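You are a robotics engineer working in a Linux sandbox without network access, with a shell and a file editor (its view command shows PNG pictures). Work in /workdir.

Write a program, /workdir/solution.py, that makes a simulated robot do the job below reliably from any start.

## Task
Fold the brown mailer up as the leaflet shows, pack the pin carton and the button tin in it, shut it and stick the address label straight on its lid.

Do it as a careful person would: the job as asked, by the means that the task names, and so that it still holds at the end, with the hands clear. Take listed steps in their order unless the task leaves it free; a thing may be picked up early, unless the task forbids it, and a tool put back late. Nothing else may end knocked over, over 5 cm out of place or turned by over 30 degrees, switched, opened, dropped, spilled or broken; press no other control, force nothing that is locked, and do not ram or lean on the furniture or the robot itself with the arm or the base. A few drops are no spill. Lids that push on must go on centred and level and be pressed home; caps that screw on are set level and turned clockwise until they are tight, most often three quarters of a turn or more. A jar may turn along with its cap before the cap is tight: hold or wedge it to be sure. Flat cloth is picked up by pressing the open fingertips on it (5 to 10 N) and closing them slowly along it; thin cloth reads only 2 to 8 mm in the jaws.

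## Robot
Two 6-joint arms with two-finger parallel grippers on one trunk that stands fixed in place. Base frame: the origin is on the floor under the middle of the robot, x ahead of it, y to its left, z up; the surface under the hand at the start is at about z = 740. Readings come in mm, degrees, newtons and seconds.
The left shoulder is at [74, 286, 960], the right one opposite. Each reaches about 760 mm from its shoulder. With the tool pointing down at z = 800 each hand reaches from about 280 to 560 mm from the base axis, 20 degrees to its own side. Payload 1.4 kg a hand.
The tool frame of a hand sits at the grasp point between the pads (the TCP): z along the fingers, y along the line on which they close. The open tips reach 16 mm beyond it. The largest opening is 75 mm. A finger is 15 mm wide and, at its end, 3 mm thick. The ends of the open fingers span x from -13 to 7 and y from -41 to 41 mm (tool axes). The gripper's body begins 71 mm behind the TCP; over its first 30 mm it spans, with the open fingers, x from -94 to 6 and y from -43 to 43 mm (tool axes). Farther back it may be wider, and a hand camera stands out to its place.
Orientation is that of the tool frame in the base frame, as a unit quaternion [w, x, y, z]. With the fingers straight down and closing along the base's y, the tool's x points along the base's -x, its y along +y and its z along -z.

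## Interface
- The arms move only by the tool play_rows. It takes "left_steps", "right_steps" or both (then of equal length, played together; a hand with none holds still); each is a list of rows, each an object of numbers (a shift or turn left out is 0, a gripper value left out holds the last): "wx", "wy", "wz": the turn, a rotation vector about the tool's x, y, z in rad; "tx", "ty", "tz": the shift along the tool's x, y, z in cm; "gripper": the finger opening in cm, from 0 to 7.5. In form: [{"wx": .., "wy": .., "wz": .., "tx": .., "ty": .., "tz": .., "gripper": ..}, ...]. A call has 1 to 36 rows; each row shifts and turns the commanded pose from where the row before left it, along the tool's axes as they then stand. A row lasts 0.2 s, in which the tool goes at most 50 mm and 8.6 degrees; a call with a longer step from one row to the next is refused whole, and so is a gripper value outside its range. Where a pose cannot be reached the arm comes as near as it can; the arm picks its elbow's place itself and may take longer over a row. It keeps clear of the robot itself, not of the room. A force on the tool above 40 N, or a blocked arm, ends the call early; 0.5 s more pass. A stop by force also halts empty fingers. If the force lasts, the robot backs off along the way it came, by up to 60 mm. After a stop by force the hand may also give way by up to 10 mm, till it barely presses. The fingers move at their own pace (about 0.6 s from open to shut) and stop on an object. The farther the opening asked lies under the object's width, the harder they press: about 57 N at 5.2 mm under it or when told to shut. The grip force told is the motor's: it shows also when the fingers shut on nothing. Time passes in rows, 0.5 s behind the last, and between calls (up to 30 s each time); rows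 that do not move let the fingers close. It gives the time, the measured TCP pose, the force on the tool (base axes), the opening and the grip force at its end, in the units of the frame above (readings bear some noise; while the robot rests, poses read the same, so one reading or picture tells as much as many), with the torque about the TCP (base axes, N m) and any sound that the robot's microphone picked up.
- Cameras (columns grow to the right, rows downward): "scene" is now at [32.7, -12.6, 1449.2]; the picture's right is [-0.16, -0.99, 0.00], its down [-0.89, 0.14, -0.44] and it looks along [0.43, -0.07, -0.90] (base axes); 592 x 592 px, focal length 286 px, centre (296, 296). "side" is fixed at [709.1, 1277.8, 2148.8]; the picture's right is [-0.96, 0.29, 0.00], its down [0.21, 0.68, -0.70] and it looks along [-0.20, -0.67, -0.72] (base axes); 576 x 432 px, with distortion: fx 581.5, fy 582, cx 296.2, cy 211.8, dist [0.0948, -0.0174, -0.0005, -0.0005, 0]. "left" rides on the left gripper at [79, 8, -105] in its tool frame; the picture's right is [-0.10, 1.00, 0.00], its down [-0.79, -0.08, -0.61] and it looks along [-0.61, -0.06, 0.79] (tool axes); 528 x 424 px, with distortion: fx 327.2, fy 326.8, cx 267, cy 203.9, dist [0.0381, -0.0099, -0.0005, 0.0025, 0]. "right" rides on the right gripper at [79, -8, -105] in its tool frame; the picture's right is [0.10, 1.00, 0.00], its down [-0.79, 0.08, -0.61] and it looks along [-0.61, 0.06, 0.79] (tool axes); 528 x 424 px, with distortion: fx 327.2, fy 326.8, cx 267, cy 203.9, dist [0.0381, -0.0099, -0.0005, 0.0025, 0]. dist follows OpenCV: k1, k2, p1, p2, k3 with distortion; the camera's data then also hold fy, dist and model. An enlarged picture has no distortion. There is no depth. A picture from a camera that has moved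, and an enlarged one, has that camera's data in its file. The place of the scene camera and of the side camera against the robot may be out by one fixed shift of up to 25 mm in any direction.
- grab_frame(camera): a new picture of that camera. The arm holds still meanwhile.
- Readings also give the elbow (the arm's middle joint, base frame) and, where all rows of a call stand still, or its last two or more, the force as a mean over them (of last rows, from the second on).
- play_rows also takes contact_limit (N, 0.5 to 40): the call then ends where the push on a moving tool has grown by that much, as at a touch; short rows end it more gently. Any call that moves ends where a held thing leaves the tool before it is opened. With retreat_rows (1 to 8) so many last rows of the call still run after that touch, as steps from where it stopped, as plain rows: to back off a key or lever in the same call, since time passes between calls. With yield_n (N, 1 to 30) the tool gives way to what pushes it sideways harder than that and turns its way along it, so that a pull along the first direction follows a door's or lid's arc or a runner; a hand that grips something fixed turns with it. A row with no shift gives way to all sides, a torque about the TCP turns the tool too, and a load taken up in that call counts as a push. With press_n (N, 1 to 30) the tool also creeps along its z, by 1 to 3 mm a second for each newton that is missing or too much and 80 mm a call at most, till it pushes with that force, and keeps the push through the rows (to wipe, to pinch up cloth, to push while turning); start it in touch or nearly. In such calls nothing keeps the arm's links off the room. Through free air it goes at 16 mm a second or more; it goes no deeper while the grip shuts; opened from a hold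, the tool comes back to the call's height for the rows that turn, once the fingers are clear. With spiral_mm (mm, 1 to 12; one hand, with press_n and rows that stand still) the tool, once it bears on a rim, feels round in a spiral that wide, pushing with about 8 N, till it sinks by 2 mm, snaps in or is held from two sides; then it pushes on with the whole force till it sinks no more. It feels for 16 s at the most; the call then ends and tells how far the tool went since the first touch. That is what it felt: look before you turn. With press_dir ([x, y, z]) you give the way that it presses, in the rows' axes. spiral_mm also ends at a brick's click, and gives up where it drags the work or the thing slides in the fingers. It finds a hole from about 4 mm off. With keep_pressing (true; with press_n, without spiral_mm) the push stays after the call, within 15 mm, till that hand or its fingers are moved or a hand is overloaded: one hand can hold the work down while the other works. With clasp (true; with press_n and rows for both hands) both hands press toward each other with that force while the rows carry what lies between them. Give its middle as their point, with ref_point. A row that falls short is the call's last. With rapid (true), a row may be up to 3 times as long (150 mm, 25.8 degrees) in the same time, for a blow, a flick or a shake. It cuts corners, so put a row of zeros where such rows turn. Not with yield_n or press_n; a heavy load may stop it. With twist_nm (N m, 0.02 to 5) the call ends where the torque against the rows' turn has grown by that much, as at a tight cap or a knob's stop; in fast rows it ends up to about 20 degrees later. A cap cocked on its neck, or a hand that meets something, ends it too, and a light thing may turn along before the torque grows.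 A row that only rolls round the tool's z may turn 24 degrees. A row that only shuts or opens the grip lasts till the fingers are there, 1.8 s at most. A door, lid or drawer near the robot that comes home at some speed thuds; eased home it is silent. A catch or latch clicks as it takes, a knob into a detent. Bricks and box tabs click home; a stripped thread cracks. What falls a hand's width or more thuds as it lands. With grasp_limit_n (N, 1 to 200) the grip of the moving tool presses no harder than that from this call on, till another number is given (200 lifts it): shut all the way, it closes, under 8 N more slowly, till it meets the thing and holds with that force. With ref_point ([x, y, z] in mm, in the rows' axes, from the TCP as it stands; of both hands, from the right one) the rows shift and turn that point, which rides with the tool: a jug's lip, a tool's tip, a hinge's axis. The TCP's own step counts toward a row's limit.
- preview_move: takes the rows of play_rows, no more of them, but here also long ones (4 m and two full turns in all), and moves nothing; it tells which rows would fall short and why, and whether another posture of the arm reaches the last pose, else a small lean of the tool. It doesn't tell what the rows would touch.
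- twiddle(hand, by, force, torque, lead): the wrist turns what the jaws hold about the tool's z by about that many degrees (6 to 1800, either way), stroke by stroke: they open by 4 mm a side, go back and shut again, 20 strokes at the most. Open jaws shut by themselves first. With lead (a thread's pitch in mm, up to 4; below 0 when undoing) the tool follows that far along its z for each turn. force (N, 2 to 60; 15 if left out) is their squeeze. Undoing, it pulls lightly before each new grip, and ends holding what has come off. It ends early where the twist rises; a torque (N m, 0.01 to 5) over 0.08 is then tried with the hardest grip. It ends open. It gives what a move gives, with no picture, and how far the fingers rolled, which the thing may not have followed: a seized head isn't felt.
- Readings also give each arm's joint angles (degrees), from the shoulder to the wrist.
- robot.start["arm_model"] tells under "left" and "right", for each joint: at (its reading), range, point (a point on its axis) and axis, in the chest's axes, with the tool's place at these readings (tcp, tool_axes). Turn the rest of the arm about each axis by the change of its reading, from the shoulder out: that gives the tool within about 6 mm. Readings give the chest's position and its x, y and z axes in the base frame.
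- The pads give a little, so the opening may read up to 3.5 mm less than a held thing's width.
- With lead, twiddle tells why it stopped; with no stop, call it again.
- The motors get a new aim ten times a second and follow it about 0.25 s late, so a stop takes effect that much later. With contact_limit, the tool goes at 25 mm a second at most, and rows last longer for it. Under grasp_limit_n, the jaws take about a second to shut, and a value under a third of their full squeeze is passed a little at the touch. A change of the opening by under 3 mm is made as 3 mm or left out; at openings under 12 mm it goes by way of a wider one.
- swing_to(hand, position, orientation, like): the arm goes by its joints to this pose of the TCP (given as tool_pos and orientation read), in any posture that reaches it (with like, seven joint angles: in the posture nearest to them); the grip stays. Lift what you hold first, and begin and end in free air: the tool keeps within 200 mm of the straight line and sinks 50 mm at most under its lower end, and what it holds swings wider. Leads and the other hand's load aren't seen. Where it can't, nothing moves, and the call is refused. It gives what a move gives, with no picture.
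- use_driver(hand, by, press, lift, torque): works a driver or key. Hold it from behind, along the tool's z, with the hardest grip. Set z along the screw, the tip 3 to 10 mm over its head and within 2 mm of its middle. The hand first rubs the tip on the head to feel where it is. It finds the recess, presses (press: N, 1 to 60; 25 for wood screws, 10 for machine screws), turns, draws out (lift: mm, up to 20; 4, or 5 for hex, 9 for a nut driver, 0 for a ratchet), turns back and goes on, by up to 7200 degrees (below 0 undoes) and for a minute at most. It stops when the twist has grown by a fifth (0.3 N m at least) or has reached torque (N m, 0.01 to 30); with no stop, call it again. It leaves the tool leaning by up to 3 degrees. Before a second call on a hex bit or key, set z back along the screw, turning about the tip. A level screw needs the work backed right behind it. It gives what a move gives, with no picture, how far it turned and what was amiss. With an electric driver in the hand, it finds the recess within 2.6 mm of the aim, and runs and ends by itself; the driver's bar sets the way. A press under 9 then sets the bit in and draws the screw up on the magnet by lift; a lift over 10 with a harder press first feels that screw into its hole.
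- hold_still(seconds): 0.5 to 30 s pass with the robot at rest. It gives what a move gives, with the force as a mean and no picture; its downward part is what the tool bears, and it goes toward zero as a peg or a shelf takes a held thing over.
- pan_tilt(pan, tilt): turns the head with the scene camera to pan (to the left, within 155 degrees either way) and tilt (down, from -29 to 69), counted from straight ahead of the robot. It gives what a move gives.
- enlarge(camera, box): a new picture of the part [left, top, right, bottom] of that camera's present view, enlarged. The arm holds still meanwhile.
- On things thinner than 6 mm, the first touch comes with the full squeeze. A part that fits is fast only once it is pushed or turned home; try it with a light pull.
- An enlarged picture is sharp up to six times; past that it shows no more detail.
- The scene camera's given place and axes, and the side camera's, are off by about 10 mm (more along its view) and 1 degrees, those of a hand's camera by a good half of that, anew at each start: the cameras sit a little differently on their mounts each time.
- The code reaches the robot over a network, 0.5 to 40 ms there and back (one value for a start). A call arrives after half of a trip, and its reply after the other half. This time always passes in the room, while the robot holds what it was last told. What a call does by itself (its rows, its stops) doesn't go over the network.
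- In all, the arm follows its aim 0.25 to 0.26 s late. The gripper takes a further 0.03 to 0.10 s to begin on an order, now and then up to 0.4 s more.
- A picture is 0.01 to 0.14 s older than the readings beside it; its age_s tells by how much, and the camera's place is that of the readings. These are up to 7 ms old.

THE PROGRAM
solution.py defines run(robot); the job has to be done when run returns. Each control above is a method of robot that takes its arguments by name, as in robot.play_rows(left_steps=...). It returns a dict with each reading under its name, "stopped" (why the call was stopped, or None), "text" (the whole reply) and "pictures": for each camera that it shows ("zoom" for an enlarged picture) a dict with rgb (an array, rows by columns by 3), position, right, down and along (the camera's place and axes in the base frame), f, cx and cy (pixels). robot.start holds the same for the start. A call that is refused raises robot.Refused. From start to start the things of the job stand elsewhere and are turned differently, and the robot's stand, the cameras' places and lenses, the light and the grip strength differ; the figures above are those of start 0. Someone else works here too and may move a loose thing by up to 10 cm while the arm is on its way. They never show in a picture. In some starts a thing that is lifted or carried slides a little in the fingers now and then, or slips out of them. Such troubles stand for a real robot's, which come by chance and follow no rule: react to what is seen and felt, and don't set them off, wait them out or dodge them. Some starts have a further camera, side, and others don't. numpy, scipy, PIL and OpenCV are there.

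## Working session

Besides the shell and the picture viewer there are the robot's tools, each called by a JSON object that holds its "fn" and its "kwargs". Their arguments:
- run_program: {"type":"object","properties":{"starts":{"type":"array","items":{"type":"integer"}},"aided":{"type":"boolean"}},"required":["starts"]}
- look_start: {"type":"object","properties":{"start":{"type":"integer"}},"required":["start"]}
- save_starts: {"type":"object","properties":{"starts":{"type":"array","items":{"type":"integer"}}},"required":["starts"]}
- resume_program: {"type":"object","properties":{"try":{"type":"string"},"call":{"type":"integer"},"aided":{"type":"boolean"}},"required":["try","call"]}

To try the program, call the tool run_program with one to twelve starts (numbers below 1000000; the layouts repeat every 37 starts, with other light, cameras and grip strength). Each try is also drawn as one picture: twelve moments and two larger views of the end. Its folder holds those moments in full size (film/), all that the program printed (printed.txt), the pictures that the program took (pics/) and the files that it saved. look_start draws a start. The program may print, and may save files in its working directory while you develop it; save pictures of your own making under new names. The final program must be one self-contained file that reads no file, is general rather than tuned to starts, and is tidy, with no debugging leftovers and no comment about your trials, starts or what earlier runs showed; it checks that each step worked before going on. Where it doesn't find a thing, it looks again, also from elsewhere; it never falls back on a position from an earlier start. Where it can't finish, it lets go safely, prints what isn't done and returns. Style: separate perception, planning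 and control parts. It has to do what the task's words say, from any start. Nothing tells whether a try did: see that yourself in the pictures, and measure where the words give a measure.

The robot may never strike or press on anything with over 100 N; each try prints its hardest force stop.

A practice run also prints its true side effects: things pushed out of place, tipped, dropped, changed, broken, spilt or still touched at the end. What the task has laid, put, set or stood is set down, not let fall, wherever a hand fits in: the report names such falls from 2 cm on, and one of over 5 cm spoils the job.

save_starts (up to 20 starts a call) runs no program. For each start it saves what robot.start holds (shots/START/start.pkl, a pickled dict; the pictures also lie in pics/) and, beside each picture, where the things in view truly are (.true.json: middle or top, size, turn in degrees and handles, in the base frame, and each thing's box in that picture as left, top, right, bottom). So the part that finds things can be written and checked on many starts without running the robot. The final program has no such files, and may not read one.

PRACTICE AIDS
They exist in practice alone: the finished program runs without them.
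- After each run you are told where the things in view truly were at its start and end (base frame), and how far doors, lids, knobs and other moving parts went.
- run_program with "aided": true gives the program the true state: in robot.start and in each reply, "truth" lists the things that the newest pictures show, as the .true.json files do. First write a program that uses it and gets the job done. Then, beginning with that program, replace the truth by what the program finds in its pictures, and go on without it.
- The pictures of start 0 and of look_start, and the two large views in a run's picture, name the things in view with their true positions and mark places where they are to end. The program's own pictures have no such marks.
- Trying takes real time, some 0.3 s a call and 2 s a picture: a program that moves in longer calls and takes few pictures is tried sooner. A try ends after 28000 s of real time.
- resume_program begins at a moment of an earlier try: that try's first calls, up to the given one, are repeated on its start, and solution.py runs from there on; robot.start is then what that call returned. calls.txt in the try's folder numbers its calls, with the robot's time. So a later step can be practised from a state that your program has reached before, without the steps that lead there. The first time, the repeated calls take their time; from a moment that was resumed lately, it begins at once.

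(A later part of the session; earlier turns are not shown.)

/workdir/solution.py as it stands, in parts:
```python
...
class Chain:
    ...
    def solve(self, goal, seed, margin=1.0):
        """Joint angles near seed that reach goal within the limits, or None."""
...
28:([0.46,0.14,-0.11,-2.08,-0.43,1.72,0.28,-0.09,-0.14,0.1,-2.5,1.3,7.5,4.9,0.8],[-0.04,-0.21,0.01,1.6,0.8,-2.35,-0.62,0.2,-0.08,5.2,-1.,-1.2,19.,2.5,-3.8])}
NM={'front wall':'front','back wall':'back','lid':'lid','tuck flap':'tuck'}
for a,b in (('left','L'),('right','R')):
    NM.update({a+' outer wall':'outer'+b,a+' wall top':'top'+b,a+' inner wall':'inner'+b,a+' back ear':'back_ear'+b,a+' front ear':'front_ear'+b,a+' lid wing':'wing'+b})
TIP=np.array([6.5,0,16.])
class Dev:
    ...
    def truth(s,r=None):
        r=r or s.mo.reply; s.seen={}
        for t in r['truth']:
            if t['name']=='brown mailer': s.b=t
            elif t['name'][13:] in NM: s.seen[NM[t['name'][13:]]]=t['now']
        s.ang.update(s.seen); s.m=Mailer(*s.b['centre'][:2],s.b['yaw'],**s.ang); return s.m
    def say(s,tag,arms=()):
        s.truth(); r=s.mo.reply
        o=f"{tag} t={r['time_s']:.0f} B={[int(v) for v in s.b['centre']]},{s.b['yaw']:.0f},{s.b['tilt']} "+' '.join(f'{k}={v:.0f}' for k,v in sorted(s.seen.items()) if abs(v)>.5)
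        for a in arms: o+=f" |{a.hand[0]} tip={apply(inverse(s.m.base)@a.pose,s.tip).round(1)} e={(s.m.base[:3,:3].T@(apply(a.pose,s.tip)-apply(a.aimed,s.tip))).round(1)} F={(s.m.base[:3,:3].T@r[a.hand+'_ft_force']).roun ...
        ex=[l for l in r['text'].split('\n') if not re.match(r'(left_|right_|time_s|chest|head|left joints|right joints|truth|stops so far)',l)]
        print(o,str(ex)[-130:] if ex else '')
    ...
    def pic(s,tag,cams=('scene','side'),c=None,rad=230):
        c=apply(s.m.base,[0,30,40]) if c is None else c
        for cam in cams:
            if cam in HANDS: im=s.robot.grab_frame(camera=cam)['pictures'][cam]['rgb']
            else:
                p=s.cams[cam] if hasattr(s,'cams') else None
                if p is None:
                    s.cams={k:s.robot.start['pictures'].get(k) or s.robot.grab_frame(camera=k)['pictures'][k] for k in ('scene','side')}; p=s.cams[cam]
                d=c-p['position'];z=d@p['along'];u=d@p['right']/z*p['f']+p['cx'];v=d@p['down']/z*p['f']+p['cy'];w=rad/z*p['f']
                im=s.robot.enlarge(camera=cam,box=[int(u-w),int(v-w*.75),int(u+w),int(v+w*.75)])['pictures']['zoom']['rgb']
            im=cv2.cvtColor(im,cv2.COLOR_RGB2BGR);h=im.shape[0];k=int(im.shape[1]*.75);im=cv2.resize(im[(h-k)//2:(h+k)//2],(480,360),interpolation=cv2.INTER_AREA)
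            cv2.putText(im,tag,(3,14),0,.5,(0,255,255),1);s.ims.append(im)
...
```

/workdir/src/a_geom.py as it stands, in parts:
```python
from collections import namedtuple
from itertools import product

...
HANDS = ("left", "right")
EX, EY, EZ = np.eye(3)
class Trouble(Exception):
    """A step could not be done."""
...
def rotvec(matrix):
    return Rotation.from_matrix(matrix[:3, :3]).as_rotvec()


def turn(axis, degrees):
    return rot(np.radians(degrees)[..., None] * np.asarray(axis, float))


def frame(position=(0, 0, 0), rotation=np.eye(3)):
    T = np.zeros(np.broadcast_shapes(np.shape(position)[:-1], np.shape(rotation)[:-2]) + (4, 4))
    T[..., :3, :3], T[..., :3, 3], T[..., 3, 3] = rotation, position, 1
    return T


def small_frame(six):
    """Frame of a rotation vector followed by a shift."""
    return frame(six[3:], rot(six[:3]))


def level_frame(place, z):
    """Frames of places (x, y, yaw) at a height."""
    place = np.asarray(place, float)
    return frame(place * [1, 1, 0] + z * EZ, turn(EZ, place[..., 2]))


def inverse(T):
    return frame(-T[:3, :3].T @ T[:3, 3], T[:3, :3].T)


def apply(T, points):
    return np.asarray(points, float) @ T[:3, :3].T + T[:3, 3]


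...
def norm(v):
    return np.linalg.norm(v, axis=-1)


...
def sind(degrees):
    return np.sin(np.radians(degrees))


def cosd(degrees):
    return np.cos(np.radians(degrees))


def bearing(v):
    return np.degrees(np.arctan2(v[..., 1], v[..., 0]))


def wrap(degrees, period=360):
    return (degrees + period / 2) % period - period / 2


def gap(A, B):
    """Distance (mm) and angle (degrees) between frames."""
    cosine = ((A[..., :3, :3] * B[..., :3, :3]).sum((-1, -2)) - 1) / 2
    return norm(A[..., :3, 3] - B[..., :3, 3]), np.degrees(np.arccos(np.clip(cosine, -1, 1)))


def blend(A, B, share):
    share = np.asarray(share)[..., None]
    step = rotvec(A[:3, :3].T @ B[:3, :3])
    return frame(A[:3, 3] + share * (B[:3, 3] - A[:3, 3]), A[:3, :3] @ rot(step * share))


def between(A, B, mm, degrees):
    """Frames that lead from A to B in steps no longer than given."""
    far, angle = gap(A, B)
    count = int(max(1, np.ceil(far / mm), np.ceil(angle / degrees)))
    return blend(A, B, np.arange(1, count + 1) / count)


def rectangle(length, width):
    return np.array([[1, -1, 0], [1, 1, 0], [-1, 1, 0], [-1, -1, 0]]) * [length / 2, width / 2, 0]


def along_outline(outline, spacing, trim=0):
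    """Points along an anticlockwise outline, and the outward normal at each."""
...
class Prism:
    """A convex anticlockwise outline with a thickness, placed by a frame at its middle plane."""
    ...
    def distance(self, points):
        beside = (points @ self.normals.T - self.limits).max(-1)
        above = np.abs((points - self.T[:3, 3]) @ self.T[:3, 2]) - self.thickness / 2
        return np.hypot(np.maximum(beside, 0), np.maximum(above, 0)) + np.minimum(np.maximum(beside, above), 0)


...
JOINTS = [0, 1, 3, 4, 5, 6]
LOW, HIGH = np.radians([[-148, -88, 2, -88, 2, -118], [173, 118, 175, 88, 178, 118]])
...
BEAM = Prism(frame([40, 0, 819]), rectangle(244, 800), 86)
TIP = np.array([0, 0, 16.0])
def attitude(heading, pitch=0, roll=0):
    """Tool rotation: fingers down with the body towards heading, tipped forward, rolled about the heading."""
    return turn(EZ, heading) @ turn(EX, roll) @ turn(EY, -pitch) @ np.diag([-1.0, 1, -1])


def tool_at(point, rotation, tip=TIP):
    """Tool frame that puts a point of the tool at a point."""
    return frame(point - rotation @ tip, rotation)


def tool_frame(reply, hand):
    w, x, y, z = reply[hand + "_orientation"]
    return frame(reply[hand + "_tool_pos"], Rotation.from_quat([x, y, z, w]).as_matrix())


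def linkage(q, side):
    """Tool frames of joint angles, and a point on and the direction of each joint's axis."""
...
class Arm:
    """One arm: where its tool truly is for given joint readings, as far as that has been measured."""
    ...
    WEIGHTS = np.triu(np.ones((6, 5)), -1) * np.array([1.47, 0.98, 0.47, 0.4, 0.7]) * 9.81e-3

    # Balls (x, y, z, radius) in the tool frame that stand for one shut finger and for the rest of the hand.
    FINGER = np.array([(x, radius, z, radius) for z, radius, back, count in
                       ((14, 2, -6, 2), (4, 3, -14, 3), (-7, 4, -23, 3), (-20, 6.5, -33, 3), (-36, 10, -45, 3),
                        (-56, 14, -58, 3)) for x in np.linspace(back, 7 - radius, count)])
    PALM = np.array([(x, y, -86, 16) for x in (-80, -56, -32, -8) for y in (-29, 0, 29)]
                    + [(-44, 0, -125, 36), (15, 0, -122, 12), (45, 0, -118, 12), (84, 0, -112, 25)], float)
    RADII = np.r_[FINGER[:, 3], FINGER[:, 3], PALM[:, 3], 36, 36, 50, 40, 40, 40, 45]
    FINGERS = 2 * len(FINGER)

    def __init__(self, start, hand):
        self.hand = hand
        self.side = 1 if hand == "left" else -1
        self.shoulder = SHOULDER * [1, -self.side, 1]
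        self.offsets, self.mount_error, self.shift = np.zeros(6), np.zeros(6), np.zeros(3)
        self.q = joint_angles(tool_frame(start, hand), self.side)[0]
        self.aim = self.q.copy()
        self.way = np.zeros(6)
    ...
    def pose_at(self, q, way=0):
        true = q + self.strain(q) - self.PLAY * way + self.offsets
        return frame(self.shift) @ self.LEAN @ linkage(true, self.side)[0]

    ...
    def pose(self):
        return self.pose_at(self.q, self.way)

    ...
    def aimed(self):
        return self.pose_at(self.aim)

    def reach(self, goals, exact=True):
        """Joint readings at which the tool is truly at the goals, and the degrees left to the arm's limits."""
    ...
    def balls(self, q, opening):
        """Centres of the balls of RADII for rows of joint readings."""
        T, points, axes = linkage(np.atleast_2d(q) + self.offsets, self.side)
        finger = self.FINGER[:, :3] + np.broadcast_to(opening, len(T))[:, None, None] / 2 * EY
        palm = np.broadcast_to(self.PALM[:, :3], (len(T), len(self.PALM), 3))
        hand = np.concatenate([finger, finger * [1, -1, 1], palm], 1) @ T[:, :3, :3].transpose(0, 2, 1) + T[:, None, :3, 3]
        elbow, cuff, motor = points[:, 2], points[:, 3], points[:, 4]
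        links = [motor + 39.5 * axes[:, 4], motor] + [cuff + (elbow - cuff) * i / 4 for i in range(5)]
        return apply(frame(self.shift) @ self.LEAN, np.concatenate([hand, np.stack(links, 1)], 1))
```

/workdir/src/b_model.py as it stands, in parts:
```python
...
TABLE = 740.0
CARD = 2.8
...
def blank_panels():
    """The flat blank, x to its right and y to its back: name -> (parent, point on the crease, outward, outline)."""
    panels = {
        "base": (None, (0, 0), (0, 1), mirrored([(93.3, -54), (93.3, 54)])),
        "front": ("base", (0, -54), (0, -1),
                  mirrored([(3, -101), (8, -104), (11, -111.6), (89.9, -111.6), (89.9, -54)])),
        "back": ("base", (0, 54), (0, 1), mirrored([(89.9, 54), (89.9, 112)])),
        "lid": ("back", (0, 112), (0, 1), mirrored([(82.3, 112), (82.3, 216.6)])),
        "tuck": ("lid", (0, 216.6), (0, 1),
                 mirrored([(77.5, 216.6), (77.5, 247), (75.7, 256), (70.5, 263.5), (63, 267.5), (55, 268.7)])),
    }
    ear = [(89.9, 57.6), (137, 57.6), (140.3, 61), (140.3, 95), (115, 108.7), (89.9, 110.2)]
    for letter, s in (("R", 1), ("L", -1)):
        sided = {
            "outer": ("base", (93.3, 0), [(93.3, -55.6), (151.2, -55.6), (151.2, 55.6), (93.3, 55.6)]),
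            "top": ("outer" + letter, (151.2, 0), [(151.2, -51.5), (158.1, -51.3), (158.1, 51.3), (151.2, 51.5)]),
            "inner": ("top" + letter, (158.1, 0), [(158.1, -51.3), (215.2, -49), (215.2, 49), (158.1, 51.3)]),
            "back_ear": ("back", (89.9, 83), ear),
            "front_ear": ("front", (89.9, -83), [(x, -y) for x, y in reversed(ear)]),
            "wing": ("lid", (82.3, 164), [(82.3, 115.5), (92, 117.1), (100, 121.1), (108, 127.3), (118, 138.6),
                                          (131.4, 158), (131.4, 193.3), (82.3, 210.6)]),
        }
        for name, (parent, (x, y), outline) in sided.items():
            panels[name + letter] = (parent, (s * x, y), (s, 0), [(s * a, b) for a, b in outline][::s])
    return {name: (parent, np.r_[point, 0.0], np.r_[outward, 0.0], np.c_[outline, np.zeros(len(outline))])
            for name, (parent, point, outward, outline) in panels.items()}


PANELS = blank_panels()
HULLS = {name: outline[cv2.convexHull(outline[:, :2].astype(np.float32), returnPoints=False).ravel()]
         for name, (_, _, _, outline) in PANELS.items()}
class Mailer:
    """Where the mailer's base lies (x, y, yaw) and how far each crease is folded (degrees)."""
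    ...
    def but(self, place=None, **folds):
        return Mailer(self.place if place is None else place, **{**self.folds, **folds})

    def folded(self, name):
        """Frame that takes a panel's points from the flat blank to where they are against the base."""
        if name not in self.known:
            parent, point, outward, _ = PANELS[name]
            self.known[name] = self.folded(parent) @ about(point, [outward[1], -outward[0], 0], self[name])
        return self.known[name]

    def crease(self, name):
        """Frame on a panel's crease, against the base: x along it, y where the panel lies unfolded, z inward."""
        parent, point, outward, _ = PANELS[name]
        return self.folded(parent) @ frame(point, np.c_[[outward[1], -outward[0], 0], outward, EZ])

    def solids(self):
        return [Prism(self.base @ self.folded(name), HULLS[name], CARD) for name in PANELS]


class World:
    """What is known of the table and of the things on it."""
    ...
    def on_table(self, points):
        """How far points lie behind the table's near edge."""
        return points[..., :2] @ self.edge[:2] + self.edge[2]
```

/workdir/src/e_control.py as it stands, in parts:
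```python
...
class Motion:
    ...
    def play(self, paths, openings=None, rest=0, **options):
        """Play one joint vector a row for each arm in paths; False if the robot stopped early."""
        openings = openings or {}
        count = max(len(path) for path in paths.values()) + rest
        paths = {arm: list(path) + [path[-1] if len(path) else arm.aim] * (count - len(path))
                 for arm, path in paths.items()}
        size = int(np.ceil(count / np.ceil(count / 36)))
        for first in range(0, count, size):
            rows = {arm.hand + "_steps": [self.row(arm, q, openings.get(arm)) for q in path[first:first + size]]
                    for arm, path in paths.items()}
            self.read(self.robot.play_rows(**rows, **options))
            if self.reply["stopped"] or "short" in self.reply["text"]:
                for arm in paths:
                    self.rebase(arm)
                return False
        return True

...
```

```bash
cd /workdir; python3 - <<'E'
s=open('src/a_geom.py').read()
s=s.replace("    FINGERS = 2 * len(FINGER)\n","    BEHIND_TIPS, BEHIND_FINGERS, WHOLE = slice(4, None), slice(2 * len(FINGER), None), slice(None)\n")
s=s.replace("RADII = np.r_[FINGER[:, 3], FINGER[:, 3], PALM","RADII = np.r_[FINGER[:, 3].repeat(2), PALM")
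s=s.replace("""        hand = np.concatenate([finger, finger * [1, -1, 1], palm], 1) @ T[:, :3, :3].transpose(0, 2, 1) + T[:, None, :3, 3]
""","""        fingers = np.stack([finger, finger * [1, -1, 1]], 2).reshape(len(T), -1, 3)
        hand = np.concatenate([fingers, palm], 1) @ T[:, :3, :3].transpose(0, 2, 1) + T[:, None, :3, 3]
""")
open('src/a_geom.py','w').write(s)
s=open('src/b_model.py').read()
s=s.replace("""    def solids(self):
        return [Prism(self.base @ self.folded(name), HULLS[name], CARD) for name in PANELS]
""","""    @cached_property
    def solids(self):
        return [Prism(self.folded(name), HULLS[name], CARD) for name in PANELS]

    def lies_flat(self, name):
        return np.abs(apply(self.folded(name), HULLS[name])[:, 2]).max() < 8
""")
open('src/b_model.py','w').write(s)
s=open('src/a_geom.py').read().replace("from itertools","from functools import cached_property\nfrom itertools");open('src/a_geom.py','w').write(s)
E
cat > src/d_plan.py <<'E'


# =========================================================================== planning: room and reach

Step = namedtuple("Step", "pose opening pace wait squeeze shape", defaults=(15, 0, 200, None))
Step.__doc__ = """A tool pose, reached at pace (mm a row) and kept for wait (s); shape is the mailer as it then is."""
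Plan = namedtuple("Plan", "arm stroke helper hold")


class Stroke:
    """What one hand does, against the mailer's base: it comes to the first step, works, and leaves."""

    def __init__(self, work, leave, footing=(), kept_clear=Arm.BEHIND_FINGERS, merit=0):
        self.work, self.leave, self.kept_clear, self.merit = work, leave, kept_clear, merit
        self.steps = work + leave
        self.footing = np.reshape(footing, (-1, 3))
        self.poses = np.array([step.pose for step in self.steps])
        self.openings = np.array([step.opening for step in self.steps], float)


def clearance(balls, solids, part=Arm.WHOLE):
    """For each row of an arm's balls, the room between them and the nearest solid."""
    room = np.full(len(balls), 500.0)
    for solid in solids:
        room = np.minimum(room, (solid.distance(balls[:, part]) - Arm.RADII[part]).min(1))
    return room


def apart(balls, others):
    """For each row of an arm's balls, the room between them and the other arm."""
    squares = (balls ** 2).sum(-1)[..., None] + (others ** 2).sum(-1) - 2 * balls @ others.T
    return (np.sqrt(np.abs(squares)) - Arm.RADII[:, None] - Arm.RADII).min((1, 2))


def height(balls, part):
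    return (balls[:, part, 2] - Arm.RADII[part]).min(1) - TABLE


def sweep(arm, start, end, mm=40, degrees=7):
    """Rows of a straight move in joint space."""
    T = linkage(np.linspace(start, end, 21), arm.side)[0]
    far, angle = gap(T[:-1], T[1:])
    count = int(max(1, np.ceil(20 * max(far.max() / mm, angle.max() / degrees))))
    return np.linspace(start, end, count + 1)[1:]


class Planner:
    """Chooses hands, strokes, ways through free air, and places for the mailer."""

    def __init__(self, world, arms):
        self.world, self.arms = world, arms
        self.random = np.random.default_rng(0)

    def other(self, arm):
        return next(each for each in self.arms if each is not arm)

    def room(self, balls, spare=()):
        """Room of an arm's balls from the robot's body and the things beside the mailer."""
        things = [solid for name, solid in self.world.things.items() if name not in spare]
        return clearance(balls, things + [BEAM])

    def path(self, arm, goal, opening, load=None):
        """Rows that take an arm through free air to the joint readings goal; load holds points of what it carries."""
        other, mailer = self.other(arm), self.world.mailer
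        others = other.balls(other.aim, other.opening)[0]

        def room(rows):
            balls = arm.balls(rows, opening)
            rooms = [self.room(balls), apart(balls, others) - 10, height(balls, Arm.WHOLE)]
            if mailer:
                rooms.append(clearance(apply(inverse(mailer.base), balls), mailer.solids))
            if load is not None:
                carried = np.array([apply(T, load) for T in arm.pose_at(rows)])
                rooms += [solid.distance(apply(inverse(mailer.base), carried)).min(1) for solid in mailer.solids]
                rooms += [solid.distance(carried).min(1) for solid in self.world.things.values()]
            return np.min(rooms, 0), balls[:, 0]

        ends, tips = room(np.array([arm.aim, goal]))

        def free(a, b):
            rows = sweep(arm, a, b, 15, 5)
            left, tip = room(rows)
            needed = np.minimum(22, (ends - 3 + 0.1 * norm(tip[:, None] - tips)).min(1))
            return (left >= needed).all()

        if free(arm.aim, goal):
            return sweep(arm, arm.aim, goal)
        nodes = np.vstack([arm.aim, goal, self.stations(arm, goal)])
        lengths = norm((nodes[:, None] - nodes) * [3, 3, 3, 1.5, 1.5, 1]) + 0.2
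        checked = set()
        for _ in range(1500):
            cost, before = dijkstra(lengths, indices=1, return_predecessors=True)
            if not np.isfinite(cost[0]):
                break
            route = [0]
            while route[-1] != 1:
                route.append(before[route[-1]])
            for a, b in zip(route, route[1:]):
                if (a, b) not in checked and not free(nodes[a], nodes[b]):
                    lengths[a, b] = lengths[b, a] = 0
                    break
                checked.add((a, b))
            else:
                return np.vstack([sweep(arm, nodes[a], nodes[b]) for a, b in zip(route, route[1:])])
        raise Trouble(f"no free way for the {arm.hand} arm")

    def stations(self, arm, goal):
        """Postures by way of which an arm may go to goal."""
        ends = arm.pose_at(np.array([arm.aim, goal]))
        poses = [frame(up * EZ) @ T @ frame(-back * EZ) for T in ends
                 for up, back in ((40, 0), (100, 0), (180, 0), (0, 50), (0, 110), (70, 70))]
        for share in self.random.uniform(0, 1, 50):
            T = arm.pose_at(arm.aim + share * (goal - arm.aim))
            poses.append(frame(self.random.uniform([-130, -150, 0], [100, 150, 220])) @ T)
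        rows, slack = arm.reach(np.array(poses))
        return np.vstack([rows[slack > 3], self.parked(arm)])

    @staticmethod
    def parked(arm):
        return arm.reach(frame([250, 440 * arm.side, 1010], attitude(15 * arm.side)))[0]

    @staticmethod
    def slack(arm, stroke, bases):
        """Degrees that an arm keeps from its limits in a stroke, for each frame of the mailer's base."""
        rows, slack = arm.reach(bases[:, None] @ stroke.poses, exact=False)
        jumps = np.abs(np.diff(rows, axis=1)).max((1, 2)) > 1.3
        return np.where(jumps, -1, slack.min(1))

    def try_stroke(self, arm, stroke, base, margin, spare=()):
        """The arm's balls through a stroke, or None if it would run into something."""
        if (self.world.on_table(apply(base, stroke.footing)) < 8 + margin).any():
            return None
        balls = arm.balls(arm.reach(base @ stroke.poses, exact=False)[0], stroke.openings)
        if self.room(balls, spare).min() < 6 + margin or height(balls, Arm.BEHIND_FINGERS).min() < 3:
            return None
        local = apply(inverse(base), balls)
        shapes = [step.shape or self.world.mailer for step in stroke.steps]
        for shape in set(shapes):
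            if clearance(local[[each is shape for each in shapes]], shape.solids, stroke.kept_clear).min() < 2:
                return None
        return balls

    def choose(self, strokes, holds, bases, margin=0, spare=(), arms=None):
        """The first of the bases at which one of the strokes can be done, and the best plan for it there."""
        def ranked(options):
            pairs = list(product(arms or self.arms, options))
            slack = np.array([self.slack(arm, stroke, bases) for arm, stroke in pairs]).reshape(-1, len(bases))
            merit = np.array([stroke.merit for _, stroke in pairs])[:, None]
            return pairs, np.where(slack > 2.5 + margin / 4, np.minimum(slack, 20) + merit, -np.inf)

        def fitting(pairs, scores, base):
            for i in np.argsort(-scores)[:np.isfinite(scores).sum()]:
                balls = self.try_stroke(*pairs[i], base, margin, spare)
                if balls is not None:
                    yield (*pairs[i], balls)

        pairs, scores = ranked(strokes)
        indices = np.flatnonzero(np.isfinite(scores).any(0))
        bases, scores = bases[indices], scores[:, indices]
        helping, help_scores = ranked(holds) if holds and len(bases) else (None, None)
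        for k, base in enumerate(bases):
            helpers = None
            for arm, stroke, balls in fitting(pairs, scores[:, k], base):
                if not holds:
                    return indices[k], Plan(arm, stroke, None, None)
                if helpers is None:
                    helpers = list(fitting(helping, help_scores[:, k], base))
                for helper, hold, others in helpers:
                    if helper is not arm and apart(balls, others[len(hold.work) - 1]).min() > 25 + margin / 2:
                        return indices[k], Plan(arm, stroke, helper, hold)
        return None, None

    def here(self, strokes, holds=(), **options):
        return self.choose(strokes, holds, self.world.mailer.base[None], **options)[1]

    def slides(self):
        """Places to which the mailer can be slid, what it costs to get there, and the place before each."""
        mailer = self.world.mailer
        x, y, yaw = mailer.place
        axes = [np.r_[np.arange(x, 240, -20)[:0:-1], np.arange(x, max(600, x + 1), 20)],
                np.r_[np.arange(y, -320, -20)[:0:-1], np.arange(y, max(380, y + 1), 20)], yaw + np.arange(0, 360, 10)]
        places = np.stack(np.meshgrid(*axes, indexing="ij"), -1)
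        index = np.arange(places.size // 3).reshape(places.shape[:3])
        places = places.reshape(-1, 3)
        start = norm(places - mailer.place).argmin()

        cell, corner = 4, np.array([-100, -800, 0])
        floor = np.stack(np.meshgrid(np.arange(300), np.arange(400), 0, indexing="ij"), -1)[:, :, 0] * cell + corner
        floor = floor + (TABLE + 5) * EZ
        free = np.min([solid.distance(floor) for solid in self.world.things.values()] + [norm(floor[..., :2]) - 60], 0)
        rim = np.vstack([apply(mailer.folded(name), np.vstack([hull, along_outline(hull, 30, 10)[0]]))
                         for name, hull in HULLS.items()])
        turned = rim @ turn(EZ, axes[2]).transpose(0, 2, 1)
        spots = (places[::36, None, None, :2] + turned[..., :2]).reshape(len(places), -1, 2)
        cells = np.clip(np.round((spots - corner[:2]) / cell).astype(int), 0, [299, 399])
        room = free[cells[..., 0], cells[..., 1]].min(1)
        room = np.minimum(room, np.where(rim[:, 2] > 25, spots[..., 0] - 165, 500).min(1))
        support = np.minimum(self.world.on_table(places), self.world.on_table(spots.mean(1))) - 35
        room = np.minimum(room, support)
        toll = 1 + (np.maximum(30 - room, 0) / 8) ** 2 + 20 * np.maximum(4 - room, 0)

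        sources, targets, costs = [], [], []
        for dx, dy, dyaw in product((-1, 0, 1), repeat=3):
            a = index[max(0, -dx):len(axes[0]) - max(0, dx), max(0, -dy):len(axes[1]) - max(0, dy)].ravel()
            b = np.roll(index, (-dx, -dy, -dyaw), (0, 1, 2)).ravel()[a]
            sources.append(a), targets.append(b)
            costs.append(norm(np.array([20 * dx, 20 * dy, 20 * dyaw])) * (toll[a] + toll[b]) / 2)
        graph = coo_matrix((np.concatenate(costs), (np.concatenate(sources), np.concatenate(targets))))
        cost, before = dijkstra(graph.tocsr(), indices=start, return_predecessors=True)
        corners = level_frame(places, 0)[:, :2] @ np.c_[HULLS["base"], np.ones(4)].T
        steady = self.world.on_table(corners.transpose(0, 2, 1)).min(1) > 0
        return places, np.where(steady & (room > 10), cost, np.inf), before

    def route(self, strokes, holds=()):
        """Places through which the mailer is slid to where one of the strokes can be done."""
        places, cost, before = self.slides()
        order = np.argsort(cost)[:np.isfinite(cost).sum()]
        for margin in (16, 6):
            for first in range(0, len(order), 200):
                chunk = order[first:first + 200]
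                found, _ = self.choose(strokes, holds, level_frame(places[chunk], TABLE + CARD / 2), margin)
                if found is not None:
                    nodes = [chunk[found]]
                    while before[nodes[-1]] >= 0:
                        nodes.append(before[nodes[-1]])
                    route = places[nodes[::-1]]
                    route[:, 2] = np.unwrap(route[:, 2], period=360)
                    route[1:-1] = (route[:-2] + 2 * route[1:-1] + route[2:]) / 4
                    return route
        raise Trouble("there is no room on the table for the next fold")

    def drag(self, route, holds):
        """The plan by which one hand slides the mailer as far as it can along a route."""
        bases = level_frame(route, TABLE + CARD / 2)
        best, longest = None, 1
        for arm, hold in product(self.arms, holds):
            slack = self.slack(arm, hold, bases)
            count = np.r_[slack > 3, False].argmin()
            if count + 1 <= longest or self.try_stroke(arm, hold, bases[0], 0) is None:
                continue
            count = next((i for i in range(1, count) if self.try_stroke(arm, hold, bases[i], 0) is None), count)
            score = count + (min(slack[:count].min(), 20) + hold.merit + 50) / 100
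            if count > 1 and score > longest:
                best, longest = (arm, hold, count), score
        if best is None:
            raise Trouble("no hand can slide the mailer")
        arm, hold, count = best
        moves = inverse(bases[0]) @ bases[1:count]
        pressing = hold.work[-1]
        work = hold.work + [pressing._replace(pose=move @ pressing.pose, pace=15, wait=0) for move in moves]
        work[-1] = work[-1]._replace(wait=0.4)
        leave = [step._replace(pose=moves[-1] @ step.pose) for step in hold.leave]
        return Plan(arm, Stroke(work, leave), None, None), route[count - 1]
E
cat > src/f_control.py <<'E'


# =========================================================================== control: moving the arms

class Motion:
    """Plays joint paths as rows, allowing for the joints' friction, and keeps the arms' state up to date."""

    DRAG = np.radians([0.04, 0.18, 0.1, 0.42, 0.5, 0.55])

    def __init__(self, robot):
        self.robot = robot
        self.arms = [Arm(robot.start, hand) for hand in HANDS]
        self.command = {hand: tool_frame(robot.start, hand) for hand in HANDS}
        self.asked = {arm.hand: arm.opening for arm in self.arms}
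        self.bias = {hand: np.zeros(6) for hand in HANDS}
        self.lead = {hand: np.zeros(6) for hand in HANDS}
        self.reply = robot.start

    def read(self, reply):
        """Take each arm's joint angles from the rounded readings of its joints and of its tool together."""
        self.reply = reply
        for arm in self.arms:
            rough, told = np.radians(reply[arm.hand + "_joint angles"])[JOINTS], tool_frame(reply, arm.hand)
            T, points, axes = linkage(rough, arm.side)
            J = np.vstack([np.cross(axes, T[:3, 3] - points).T / 80, axes.T, np.eye(6)])
            miss = np.r_[(told[:3, 3] - T[:3, 3]) / 80, rotvec(told[:3, :3] @ T[:3, :3].T), np.zeros(6)]
            q = rough + np.linalg.lstsq(J, miss, rcond=None)[0]
            arm.way = np.clip(arm.way + (q - arm.q) / np.radians(0.2), -1, 1)
            arm.q, arm.opening = q, reply[arm.hand + "_gripper_width"]

    def rebase(self, arm):
        """After a stop the robot's command lies where the tool is."""
        self.command[arm.hand] = tool_frame(self.reply, arm.hand)
        self.bias[arm.hand], self.lead[arm.hand] = np.zeros(6), np.zeros(6)
        self.asked[arm.hand] = None
        arm.aim = arm.q.copy()

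    def row(self, arm, q, opening):
        hand, limit = arm.hand, np.radians(0.3)
        self.lead[hand] = np.clip(self.lead[hand] + 2 * (q - arm.aim), -self.DRAG, self.DRAG)
        goal = linkage(np.clip(q + self.lead[hand] + self.bias[hand], LOW + limit, HIGH - limit), arm.side)[0]
        far, angle = gap(self.command[hand], goal)
        goal = blend(self.command[hand], goal, 1 / max(1, far / 49, angle / 8.4))
        step = inverse(self.command[hand]) @ goal
        self.command[hand], arm.aim = goal, np.array(q)
        row = dict(zip(("wx", "wy", "wz", "tx", "ty", "tz"), map(float, np.r_[rotvec(step), step[:3, 3] / 10])))
        if opening is not None and opening != self.asked[hand]:
            self.asked[hand] = opening
            row["gripper"] = float(np.clip(opening / 10, 0, 7.5))
        return row

    def play(self, tracks, **options):
        """Play each arm's track of (joint readings, opening); False if the robot stopped early."""
        count = max(len(track) for track in tracks.values())
        tracks = {arm: track + track[-1:] * (count - len(track)) for arm, track in tracks.items()}
        size = int(np.ceil(count / np.ceil(count / 36)))
        for first in range(0, count, size):
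            rows = {arm.hand + "_steps": [self.row(arm, *row) for row in track[first:first + size]]
                    for arm, track in tracks.items()}
            self.read(self.robot.play_rows(**rows, **options))
            if self.reply["stopped"] or "is now the measured" in self.reply["text"]:
                for arm in tracks:
                    self.rebase(arm)
                return False
        return True

    def settle(self, arm, within=0.8):
        """Trim the command of an arm that stands in free air until its tool is where it was sent."""
        for _ in range(3):
            miss = arm.aimed[:3, 3] - arm.pose[:3, 3]
            if norm(miss) < within:
                return
            T, points, axes = linkage(arm.q, arm.side)
            J = np.cross(axes, T[:3, 3] - points).T[:, :3]
            trim = np.linalg.solve(J.T @ J + 400 * np.eye(3), J.T @ miss)
            bias, lead = self.bias[arm.hand], self.lead[arm.hand]
            bias[:3] = np.clip(bias[:3] + trim, -0.04, 0.04)
            lead[:3] = np.clip(lead[:3] + trim, -self.DRAG[:3], self.DRAG[:3])
            self.play({arm: [(arm.aim, None)] * 2})

    def track(self, arm, steps, base):
        """Rows for steps given against base; the fingers move along with the tool, by 4 mm or more at a time."""
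        here, track = arm.aimed, []
        opening = arm.opening if self.asked[arm.hand] is None else self.asked[arm.hand]
        for step in steps:
            rows, slack = arm.reach(between(here, base @ step.pose, step.pace, 6))
            if slack.min() < -3:
                raise Trouble(f"the {arm.hand} arm cannot reach")
            stages = max(1, int(abs(step.opening - opening) / 4))
            shares = np.floor(np.arange(1, len(rows) + 1) / len(rows) * stages + 0.5) / stages
            track += list(zip(rows, step.opening - (1 - shares) * (step.opening - opening)))
            track += track[-1:] * round(step.wait / 0.2)
            here, opening = base @ step.pose, step.opening
        return track

    def follow(self, arm, steps, base):
        """Take a hand through steps; False if the robot stopped early."""
        return all(self.play({arm: self.track(arm, list(part), base)}, grasp_limit_n=squeeze)
                   for squeeze, part in groupby(steps, lambda step: step.squeeze))
E
sed -i 's/from itertools import product/from itertools import groupby, product/' src/a_geom.py
cat > src/e_strokes.py <<'E'


# =========================================================================== planning: the strokes

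SET = 0.58  # share of a held fold that a crease keeps


def lowest_corner(pitch, y=0.0):
    """Point of a fingertip that touches first."""
    return TIP + [np.clip(pitch, -6.5, 6.5), y, 0]


def over_flap(degrees, radius, x=0.0):
    """Point of a crease's frame that lies on the flap when it is folded that far."""
    return np.array([x, radius * cosd(degrees), radius * sind(degrees)])


def presses(mailer):
    """Ways to hold the mailer down with two spread fingertips."""
    spots = [("base", x, 0) for x in (0, -35, 35)] + [("lid", 0, 150), ("front", 0, -70), ("back", 0, 80)]
    spots += [("outerL", -125, 0), ("outerR", 125, 0), ("innerL", -175, 0), ("innerR", 175, 0)]
    flat = [solid for name, solid in zip(PANELS, mailer.solids) if mailer.lies_flat(name)]
    strokes = []
    for (name, x, y), heading, pitch in product(spots, range(0, 360, 30), (8, 28)):
        R, tip = attitude(heading, pitch), lowest_corner(pitch)
        tips = np.array([x, y, 0]) + np.outer([-38, 38], R[:, 1])
        if mailer.lies_flat(name) and np.min([solid.distance(tips) for solid in flat], 0).max() <= 0:
            def at(z, back=0):
                return tool_at(np.array([x, y, z]) - back * R[:, 2], R, tip)
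            above = Step(at(25, 50), 62, 25)
            strokes.append(Stroke([above, Step(at(10), 62, 25), Step(at(-2.5), 62, 5, 0.2)], [Step(at(12), 62, 8), above],
                                  tips, Arm.BEHIND_TIPS, -np.hypot(x, y) / 20))
    return strokes


def lifts(mailer, name, spots, tops=(60,)):
    """Ways to raise a low flap: one fingertip stands at its crease, the other takes its edge, and the hand rolls."""
    C, now = mailer.crease(name), max(mailer[name], 0)
    strokes = []
    for (x, length), heading, pitch, top in product(spots, (0, 180), (0, 12, 24), tops):
        span, inner = length * cosd(now) + 2, -cosd(heading) / 2

        def at(roll, z, opening, y=-2):
            R = turn(EX, roll) @ attitude(heading, pitch)
            return C @ tool_at(np.array([x, y, z]), R, lowest_corner(pitch, inner * opening))
        wide, kept = span + 7, mailer.but(**{name: SET * (now + top) * 0.8})
        work = [Step(at(-2.3, 70, wide, -5), wide), Step(at(-2.3, 10, wide, -5), wide, 20),
                Step(at(-2.3, -3, wide, -5), wide, 4), Step(at(-2.3, -3, span), span - 10, squeeze=14)]
        work += [Step(at(roll, -3 - roll / 20, span - 3), span - 10, squeeze=14, shape=mailer.but(**{name: now + roll}))
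                 for roll in np.linspace(0, top, 4)[1:]]
        work[-1] = work[-1]._replace(wait=5)
        loose = min(75, span + 20)
        leave = [Step(at(top, 2, loose, -6), loose, 5, shape=kept), Step(at(top - 15, 25, loose, -6), loose, shape=kept),
                 Step(at(top - 30, 75, loose, -6), loose, 20, shape=kept)]
        strokes.append(Stroke(work, leave, apply(C, [x, -3, 0]), merit=top - pitch / 2))
    return strokes


def pinch_folds(mailer, name, grips, tops):
    """Ways to take a flap by its faces, fold it on and hold it there; grips are (x, radius, heading, pitch)."""
    C, now = mailer.crease(name), mailer[name]
    strokes = []
    for (x, radius, heading, pitch), top in product(grips, tops):
        def at(angle, opening, back=0, **options):
            R = turn(EX, angle - 90) @ attitude(heading, pitch)
            return Step(C @ tool_at(over_flap(angle, radius, x) - back * R[:, 2], R), opening,
                        shape=mailer.but(**{name: angle}), **options)
        kept = max(now, SET * top)
        work = [at(now, 40, 70), at(now, 25), at(now, 0)] + [at(angle, 0) for angle in np.linspace(now, top, 9)[1:]]
        work[-1] = work[-1]._replace(wait=8)
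        leave = [at(angle, 0) for angle in np.linspace(top, kept, 5)[1:]] + [at(kept, 40), at(kept, 40, 70)]
        strokes.append(Stroke(work, leave, merit=top))
    return strokes
E
cat > src/g_job.py <<'E'


# =========================================================================== control: the job

class Job:
    """Does the steps one after the other, and looks after each whether it has worked."""

    def __init__(self, robot):
        self.motion = Motion(robot)
        self.arms = self.motion.arms
        self.world = World()
        self.planner = Planner(self.world, self.arms)

    @property
    def mailer(self):
        return self.world.mailer

    def travel(self, arm, goal, opening, load=None):
        """Take an arm through free air to the joint readings goal."""
        for _ in range(3):
            if np.abs(goal - arm.aim).max() < 1e-3:
                return
            rows = self.planner.path(arm, goal, max(opening, arm.opening), load)
            if self.motion.play({arm: [(q, opening) for q in [*rows, goal]]}):
                return
        raise Trouble(f"the {arm.hand} arm is blocked")

    def park(self, arm):
        self.travel(arm, self.planner.parked(arm), 75)

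    def approach(self, arm, stroke, base):
        first = stroke.work[0]
        self.travel(arm, arm.reach(base @ first.pose)[0], first.opening)
        self.motion.settle(arm)

    def leave(self, arm, stroke, base):
        for first in (0, len(stroke.leave) // 2, -1):
            if self.motion.follow(arm, stroke.leave[first:], base):
                return

    def perform(self, plan):
        """Do a stroke, with the other hand holding the mailer or out of the way."""
        base = self.mailer.base
        if plan.hold:
            self.park(plan.arm)
            self.approach(plan.helper, plan.hold, base)
            self.motion.follow(plan.helper, plan.hold.work[1:], base)
        else:
            self.park(self.planner.other(plan.arm))
        self.approach(plan.arm, plan.stroke, base)
        self.motion.follow(plan.arm, plan.stroke.work[1:], base)
        self.leave(plan.arm, plan.stroke, base)
        self.world.mailer = plan.stroke.leave[-1].shape or self.mailer
        if plan.hold:
            self.park(plan.arm)
            self.leave(plan.helper, plan.hold, base)

    def achieve(self, what, done, ways, tries=4):
        """Repeat the strokes that ways gives until done says so, sliding the mailer to where they can be made."""
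        slides = 0
        while not done():
            if tries == 0 or slides > 12:
                raise Trouble(what + " did not work")
            strokes, holds = ways()
            plan = self.planner.here(strokes, holds)
            if plan:
                tries -= 1
                self.perform(plan)
            else:
                slides += 1
                plan, place = self.planner.drag(self.planner.route(strokes, holds), presses(self.mailer))
                self.perform(plan)
                self.world.mailer = self.mailer.but(place)
            self.look()

    def raise_wall(self, name):
        if name == "front":
            edges = [(x, 57.6) for x in (-65, -35, 35, 65)]
            grips = [(x, 32, heading, pitch) for x in (-110, -60, 60, 110) for heading in (0, 180) for pitch in (0, 25, 45)]
        else:
            edges = [(x, 55.3) for x in (-109, 109)]
            grips = [(x, 38, heading, pitch) for x, heading in ((-122, 0), (122, 180)) for pitch in (46, 50)]
        self.achieve(f"lifting the {name} wall", lambda: self.mailer[name] > 30,
                     lambda: (lifts(self.mailer, name, edges), ()), 6)
        self.achieve(f"folding the {name} wall", lambda: self.mailer[name] > 78,
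                     lambda: (pinch_folds(self.mailer, name, grips, (150,) if name == "front" else (143,)), ()))
E
cat > dev/h.py <<'E'

# ---- dev harness
import pickle,time,re,base64,zlib,io
np.set_printoptions(suppress=True,linewidth=200,precision=1)
CAL={1:([0.07,-0.01,0.36,3.23,0.05,-3.15,-0.43,0.37,0.23,6.5,1.9,3.8,26.9,-3.3,-2.],[0.01,-0.08,0.41,-1.35,-0.31,3.97,0.36,-0.06,0.21,-3.8,6.7,-0.1,9.3,-6.3,-0.1]),
9:([-0.15,0.01,-0.08,-1.3,-0.35,-0.18,0.01,0.24,0.24,-1.8,-2.9,-1.9,8.,-1.4,-0.5],[-0.79,-0.17,0.67,-0.85,-2.54,0.03,-0.2,-0.32,-0.17,-3.2,0.5,8.5,13.6,-4.9,-0.6]),
28:([0.46,0.14,-0.11,-2.08,-0.43,1.72,0.28,-0.09,-0.14,0.1,-2.5,1.3,7.5,4.9,0.8],[-0.04,-0.21,0.01,1.6,0.8,-2.35,-0.62,0.2,-0.08,5.2,-1.,-1.2,19.,2.5,-3.8])}
NM={'front wall':'front','back wall':'back','lid':'lid','tuck flap':'tuck'}
for a,b in (('left','L'),('right','R')):
    NM.update({a+' outer wall':'outer'+b,a+' wall top':'top'+b,a+' inner wall':'inner'+b,a+' back ear':'back_ear'+b,a+' front ear':'front_ear'+b,a+' lid wing':'wing'+b})
def sh(f): return ' '.join(f"{k.replace('front_ear','fe').replace('back_ear','be').replace('outer','o').replace('inner','i').replace('top','t').replace('wing','w')}={v:.0f}" for k,v in f.items() if abs(v)>1.5)
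class Spy:
    def __init__(s,r): s.r=r; s.start=r.start; s.n=0; s.tr={}; s.ang={}; s.note(r.start); s.ims=[]; s.cams={}; s.t=0
    def note(s,r):
        s.seen={}; s.t=r.get('time_s',getattr(s,'t',0))
        for t in r.get('truth',[]):
            s.tr[t['name']]=t
            if t['name'][13:] in NM: s.seen[NM[t['name'][13:]]]=t['now']
        s.ang.update(s.seen)
    def __getattr__(s,k):
        def f(**kw):
            s.n+=1; r=getattr(s.r,k)(**kw); s.note(r)
            if k=='play_rows':
                ex=[l for l in r['text'].split('\n') if l and not re.match(r'(left_|right_|time_s|chest|head|left joints|right joints|truth|stops so far)',l)]
                if ex: print('   !',s.n,str(ex)[:230])
            return r
        return f
    def mailer(s):
        b=s.tr['brown mailer']; return Mailer([*b['centre'][:2],b['yaw']],**s.ang)
    def pic(s,tag,cams=('scene','side'),c=None,rad=200):
        c=apply(s.mailer().base,[0,20,50]) if c is None else c
        for cam in cams:
            if cam in HANDS: im=s.grab_frame(camera=cam)['pictures'][cam]['rgb']
            else:
                if cam not in s.cams:
                    try: s.cams[cam]=s.grab_frame(camera=cam)['pictures'][cam]
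                    except Exception: s.cams[cam]=None
                p=s.cams[cam]
                if p is None: continue
                d=c-p['position'];z=d@p['along'];u=d@p['right']/z*p['f']+p['cx'];v=d@p['down']/z*p['f']+p['cy'];w=rad/z*p['f']
                im=s.enlarge(camera=cam,box=[int(u-w),int(v-w*.75),int(u+w),int(v+w*.75)])['pictures']['zoom']['rgb']
            im=cv2.cvtColor(im,cv2.COLOR_RGB2BGR);h=im.shape[0];k=min(h,int(im.shape[1]*.75));im=cv2.resize(im[(h-k)//2:(h+k)//2],(400,300),interpolation=cv2.INTER_AREA)
            cv2.putText(im,tag,(3,14),0,.5,(0,255,255),1);s.ims.append(im)
    def done(s):
        if s.ims:
            n=min(4,len(s.ims))
            ims=s.ims+[0*s.ims[0]]*(-len(s.ims)%n);cv2.imwrite('m.png',np.vstack([np.hstack(ims[i:i+n]) for i in range(0,len(ims),n)]))
class P_(pickle.Pickler):
    def persistent_id(s,o):
        if isinstance(o,Spy): return 'spy'
        if isinstance(o,type) and globals().get(o.__name__) is o and o.__module__==__name__: return o.__name__
class U_(pickle.Unpickler):
    def persistent_load(s,k): return s.spy if k=='spy' else globals()[k]
STATE=None; VERBOSE=False; PICS=None
def stepwise(mo,spy):
    f=Motion.follow
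    def follow(self,arm,steps,base,**kw):
        if not VERBOSE or len(steps)>30: return f(self,arm,steps,base,**kw)
        for st in steps:
            old=dict(spy.ang); ok=f(self,arm,[st],base,**kw); r=self.reply; m=spy.mailer(); iB=inverse(m.base)
            print(f"    {spy.n} {arm.hand[0]} tip={apply(iB@arm.pose,TIP).round()} e={(iB[:3,:3]@(apply(arm.pose,TIP)-apply(arm.aimed,TIP))).round()} F={(iB[:3,:3]@r[arm.hand+'_ft_force']).round()} w={arm.opening:.0f}/{r[arm.hand+'_finger_force']:.0f} B={apply(inverse(base),m.base[:3,3])[:2].round()},{wrap(m.place[2]-bearing(base[:3,0])):.0f},{spy.tr['brown mailer']['tilt']}",sh({k:v for k,v in spy.seen.items() if abs(v-old.get(k,0))>1}))
            if PICS: spy.pic(str(spy.n),PICS)
            if not ok: return False
        return True
    Motion.follow=follow
class DevJob(Job):
    def save(s,tag=''):
        b=io.BytesIO(); r=s.motion.reply; s.motion.reply={k:v for k,v in r.items() if k!='pictures'}
        P_(b).dump((s.__dict__,s.spy.n,s.spy.tr,s.spy.ang)); open(f'ck{s.spy.n}.txt','w').write('STATE='+repr(base64.b64encode(zlib.compress(b.getvalue())))+'\n')
    def perform(s,plan,*a,**k):
        T=plan.stroke.poses[0]; print(f"  do {plan.arm.hand} z={T[:3,2].round(1)} at={T[:3,3].round()} n={len(plan.stroke.steps)}",'hold '+str(plan.hold.poses[2][:3,3].round()) if plan.hold else '',f'cpu={time.process_time():.0f}')
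        return Job.perform(s,plan,*a,**k)
class TruthJob(DevJob):
    def setup(s,start):
        for a,c in zip(s.arms,CAL[start]):
            a.offsets=np.radians(c[:6]); a.mount_error=np.r_[np.radians(c[6:9]),c[9:12]]; a.shift=np.array(c[12:]); a.LEAN=small_frame(np.radians([-.12,-.8,-.12,0,0,0]))
        tr=s.spy.tr; W=s.world
        for n in ('pin carton','button tin'):
            t=tr[n]; W.things[n]=Prism(level_frame([*t['centre'][:2],t['yaw']],748.5),rectangle(*t['size'][:2]),17)
        t=tr['address label']; W.things['feeder']=Prism(level_frame([*t['centre'][:2],t['yaw']],777.5)@frame([0,28,0]),rectangle(120,143),75)
        W.things['leaflet']=Prism(frame([790,30,880]),rectangle(60,420),280)
        W.edge=np.array([1,0,-285.]); W.mailer=s.spy.mailer()
    def look(s):
        for _ in range(1): s.spy.grab_frame(camera='scene')
        s.world.mailer=s.spy.mailer(); print(f"#{s.spy.n} t={s.spy.t:.0f}",s.mailer.place,sh(s.mailer.folds)); s.save()
def run(robot):
    spy=Spy(robot); job=JOB(spy); job.spy=spy; t0=time.time(); stepwise(job.motion,spy)
    if STATE:
        u=U_(io.BytesIO(zlib.decompress(base64.b64decode(STATE)))); u.spy=spy
        d,spy.n,tr,ang=u.load(); job.__dict__.update(d); spy.tr={**tr,**spy.tr}; spy.ang={**ang,**spy.ang}
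    try: main(job,spy)
    except Exception:
        import traceback; print(traceback.format_exc()[-700:])
    spy.done(); print('real',round(time.time()-t0),'cpu',round(time.process_time()))
E
cat > mk.sh <<'E'
#!/bin/bash
# mk.sh exp/file [run call]
cd /workdir; cat src/*.py dev/h.py ${2:+runs/$2/ck$3.txt} $1 > solution.py; python3 -m py_compile solution.py
E
rm src/e_control.py exp/*; cat > exp/t1.py <<'E'
JOB=TruthJob
def main(j,spy):
    j.setup(28)
    j.raise_wall('front'); spy.pic('front')
    j.raise_wall('back'); spy.pic('back')
E
./mk.sh exp/t1.py
cat > dev/lib.py <<'E'
import sys,pickle,re,glob,json,time
for _f in sorted(glob.glob('/workdir/src/*.py')): exec(compile(open(_f).read(),_f,'exec'))
np.set_printoptions(suppress=True,linewidth=200,precision=1)
def layout(i):
    o={}
    for f in glob.glob(f'/workdir/shots/{i}/pics/*.true.json'):
        d=json.load(open(f)); d=d if isinstance(d,list) else d.get('things',d)
        for t in d: o[t['name']]=t
    return o
def shot(i): return pickle.load(open(f'/workdir/shots/{i}/start.pkl','rb'))
def offline(i,edge=300,leaf=760):
    st=shot(i);tr=layout(i);W=World()
    for n in ('pin carton','button tin'):
        if n in tr: t=tr[n]; W.things[n]=Prism(level_frame([*t['centre'][:2],t['yaw']],748.5),rectangle(*t['size'][:2]),17)
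    if 'address label' in tr: t=tr['address label']; W.things['feeder']=Prism(level_frame([*t['centre'][:2],t['yaw']],777.5)@frame([0,28,0]),rectangle(120,143),75)
    W.things['leaflet']=Prism(frame([leaf+30,30,880]),rectangle(60,420),280)
    W.edge=np.array([1,0,-float(edge)]); b=tr['brown mailer']; W.mailer=Mailer([*b['centre'][:2],b['yaw']])
    return W,Planner(W,[Arm(st,h) for h in HANDS])
def settle_plan(W,P,ways,say=True):
    for k in range(8):
        t=time.time();s,h=ways(W.mailer);p=P.here(s,h)
        if p:
            if say: print(' ok',p.arm.hand,p.stroke.poses[0][:3,2],p.stroke.poses[0][:3,3],W.mailer.place,'hold' if p.hold else '',p.hold.poses[2][:3,3] if p.hold else '',round(time.time()-t,1))
            return p
        r=P.route(s,h);p,pl=P.drag(r,presses(W.mailer))
        if say: print('   drag',p.arm.hand,pl,'of',r[-1],round(time.time()-t,1))
        W.mailer=W.mailer.but(pl)
    raise Trouble('drags')
E
cat > /tmp/a.py <<'E'
exec(open('/workdir/dev/lib.py').read())
W,P=offline(28,285)
fg=[(x, 32, heading, pitch) for x in (-110, -60, 60, 110) for heading in (0, 180) for pitch in (0, 25, 45)]
bg=[(x, 38, heading, pitch) for x, heading in ((-122, 0), (122, 180)) for pitch in (46, 50)]
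for w,f in ((lambda m:(lifts(m,'front',[(x, 57.6) for x in (-65, -35, 35, 65)]),()),dict(front=34)),(lambda m:(pinch_folds(m,'front',fg,(150,)),()),dict(front=87)),
 (lambda m:(lifts(m,'back',[(x, 55.3) for x in (-109, 109)]),()),dict(back=40)),(lambda m:(pinch_folds(m,'back',bg,(143,)),()),dict(back=83))):
    p=settle_plan(W,P,w); t=time.time();print(len(P.path(p.arm,p.arm.reach(W.mailer.base@p.stroke.poses[0])[0],70)) if not setattr(P.other(p.arm),'aim',P.parked(P.other(p.arm))) else 0,time.time()-t); W.mailer=W.mailer.but(**f)
E
python3 /tmp/a.py
```

```text
   drag left [ 403.   -1. -108.] of [ 403.   -1. -108.] 1.6
 ok right [-0.4  0.  -0.9] [ 65.6 -83.   85.9] [ 403.   -1. -108.]   0.0
11 0.006210803985595703
   drag left [ 423.  -21. -138.] of [ 423.  -21. -138.] 1.9
 ok right [-0.4  0.8 -0.5] [ -23.7 -145.1   61.5] [ 423.  -21. -138.]   0.1
12 0.00705409049987793Traceback (most recent call last):
  File "/tmp/a.py", line 7, in <module>
    p=settle_plan(W,P,w); t=time.time();print(len(P.path(p.arm,p.arm.reach(W.mailer.base@p.stroke.poses[0])[0],70)) if not setattr(P.other(p.arm),'aim',P.parked(P.other(p.arm))) else 0,time.time()-t); W.mailer=W.mailer.but(**f)
  File "<string>", line 25, in settle_plan
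  File "/workdir/src/d_plan.py", line 230, in route
    raise Trouble("there is no room on the table for the next fold")
Trouble: there is no room on the table for the next fold
```

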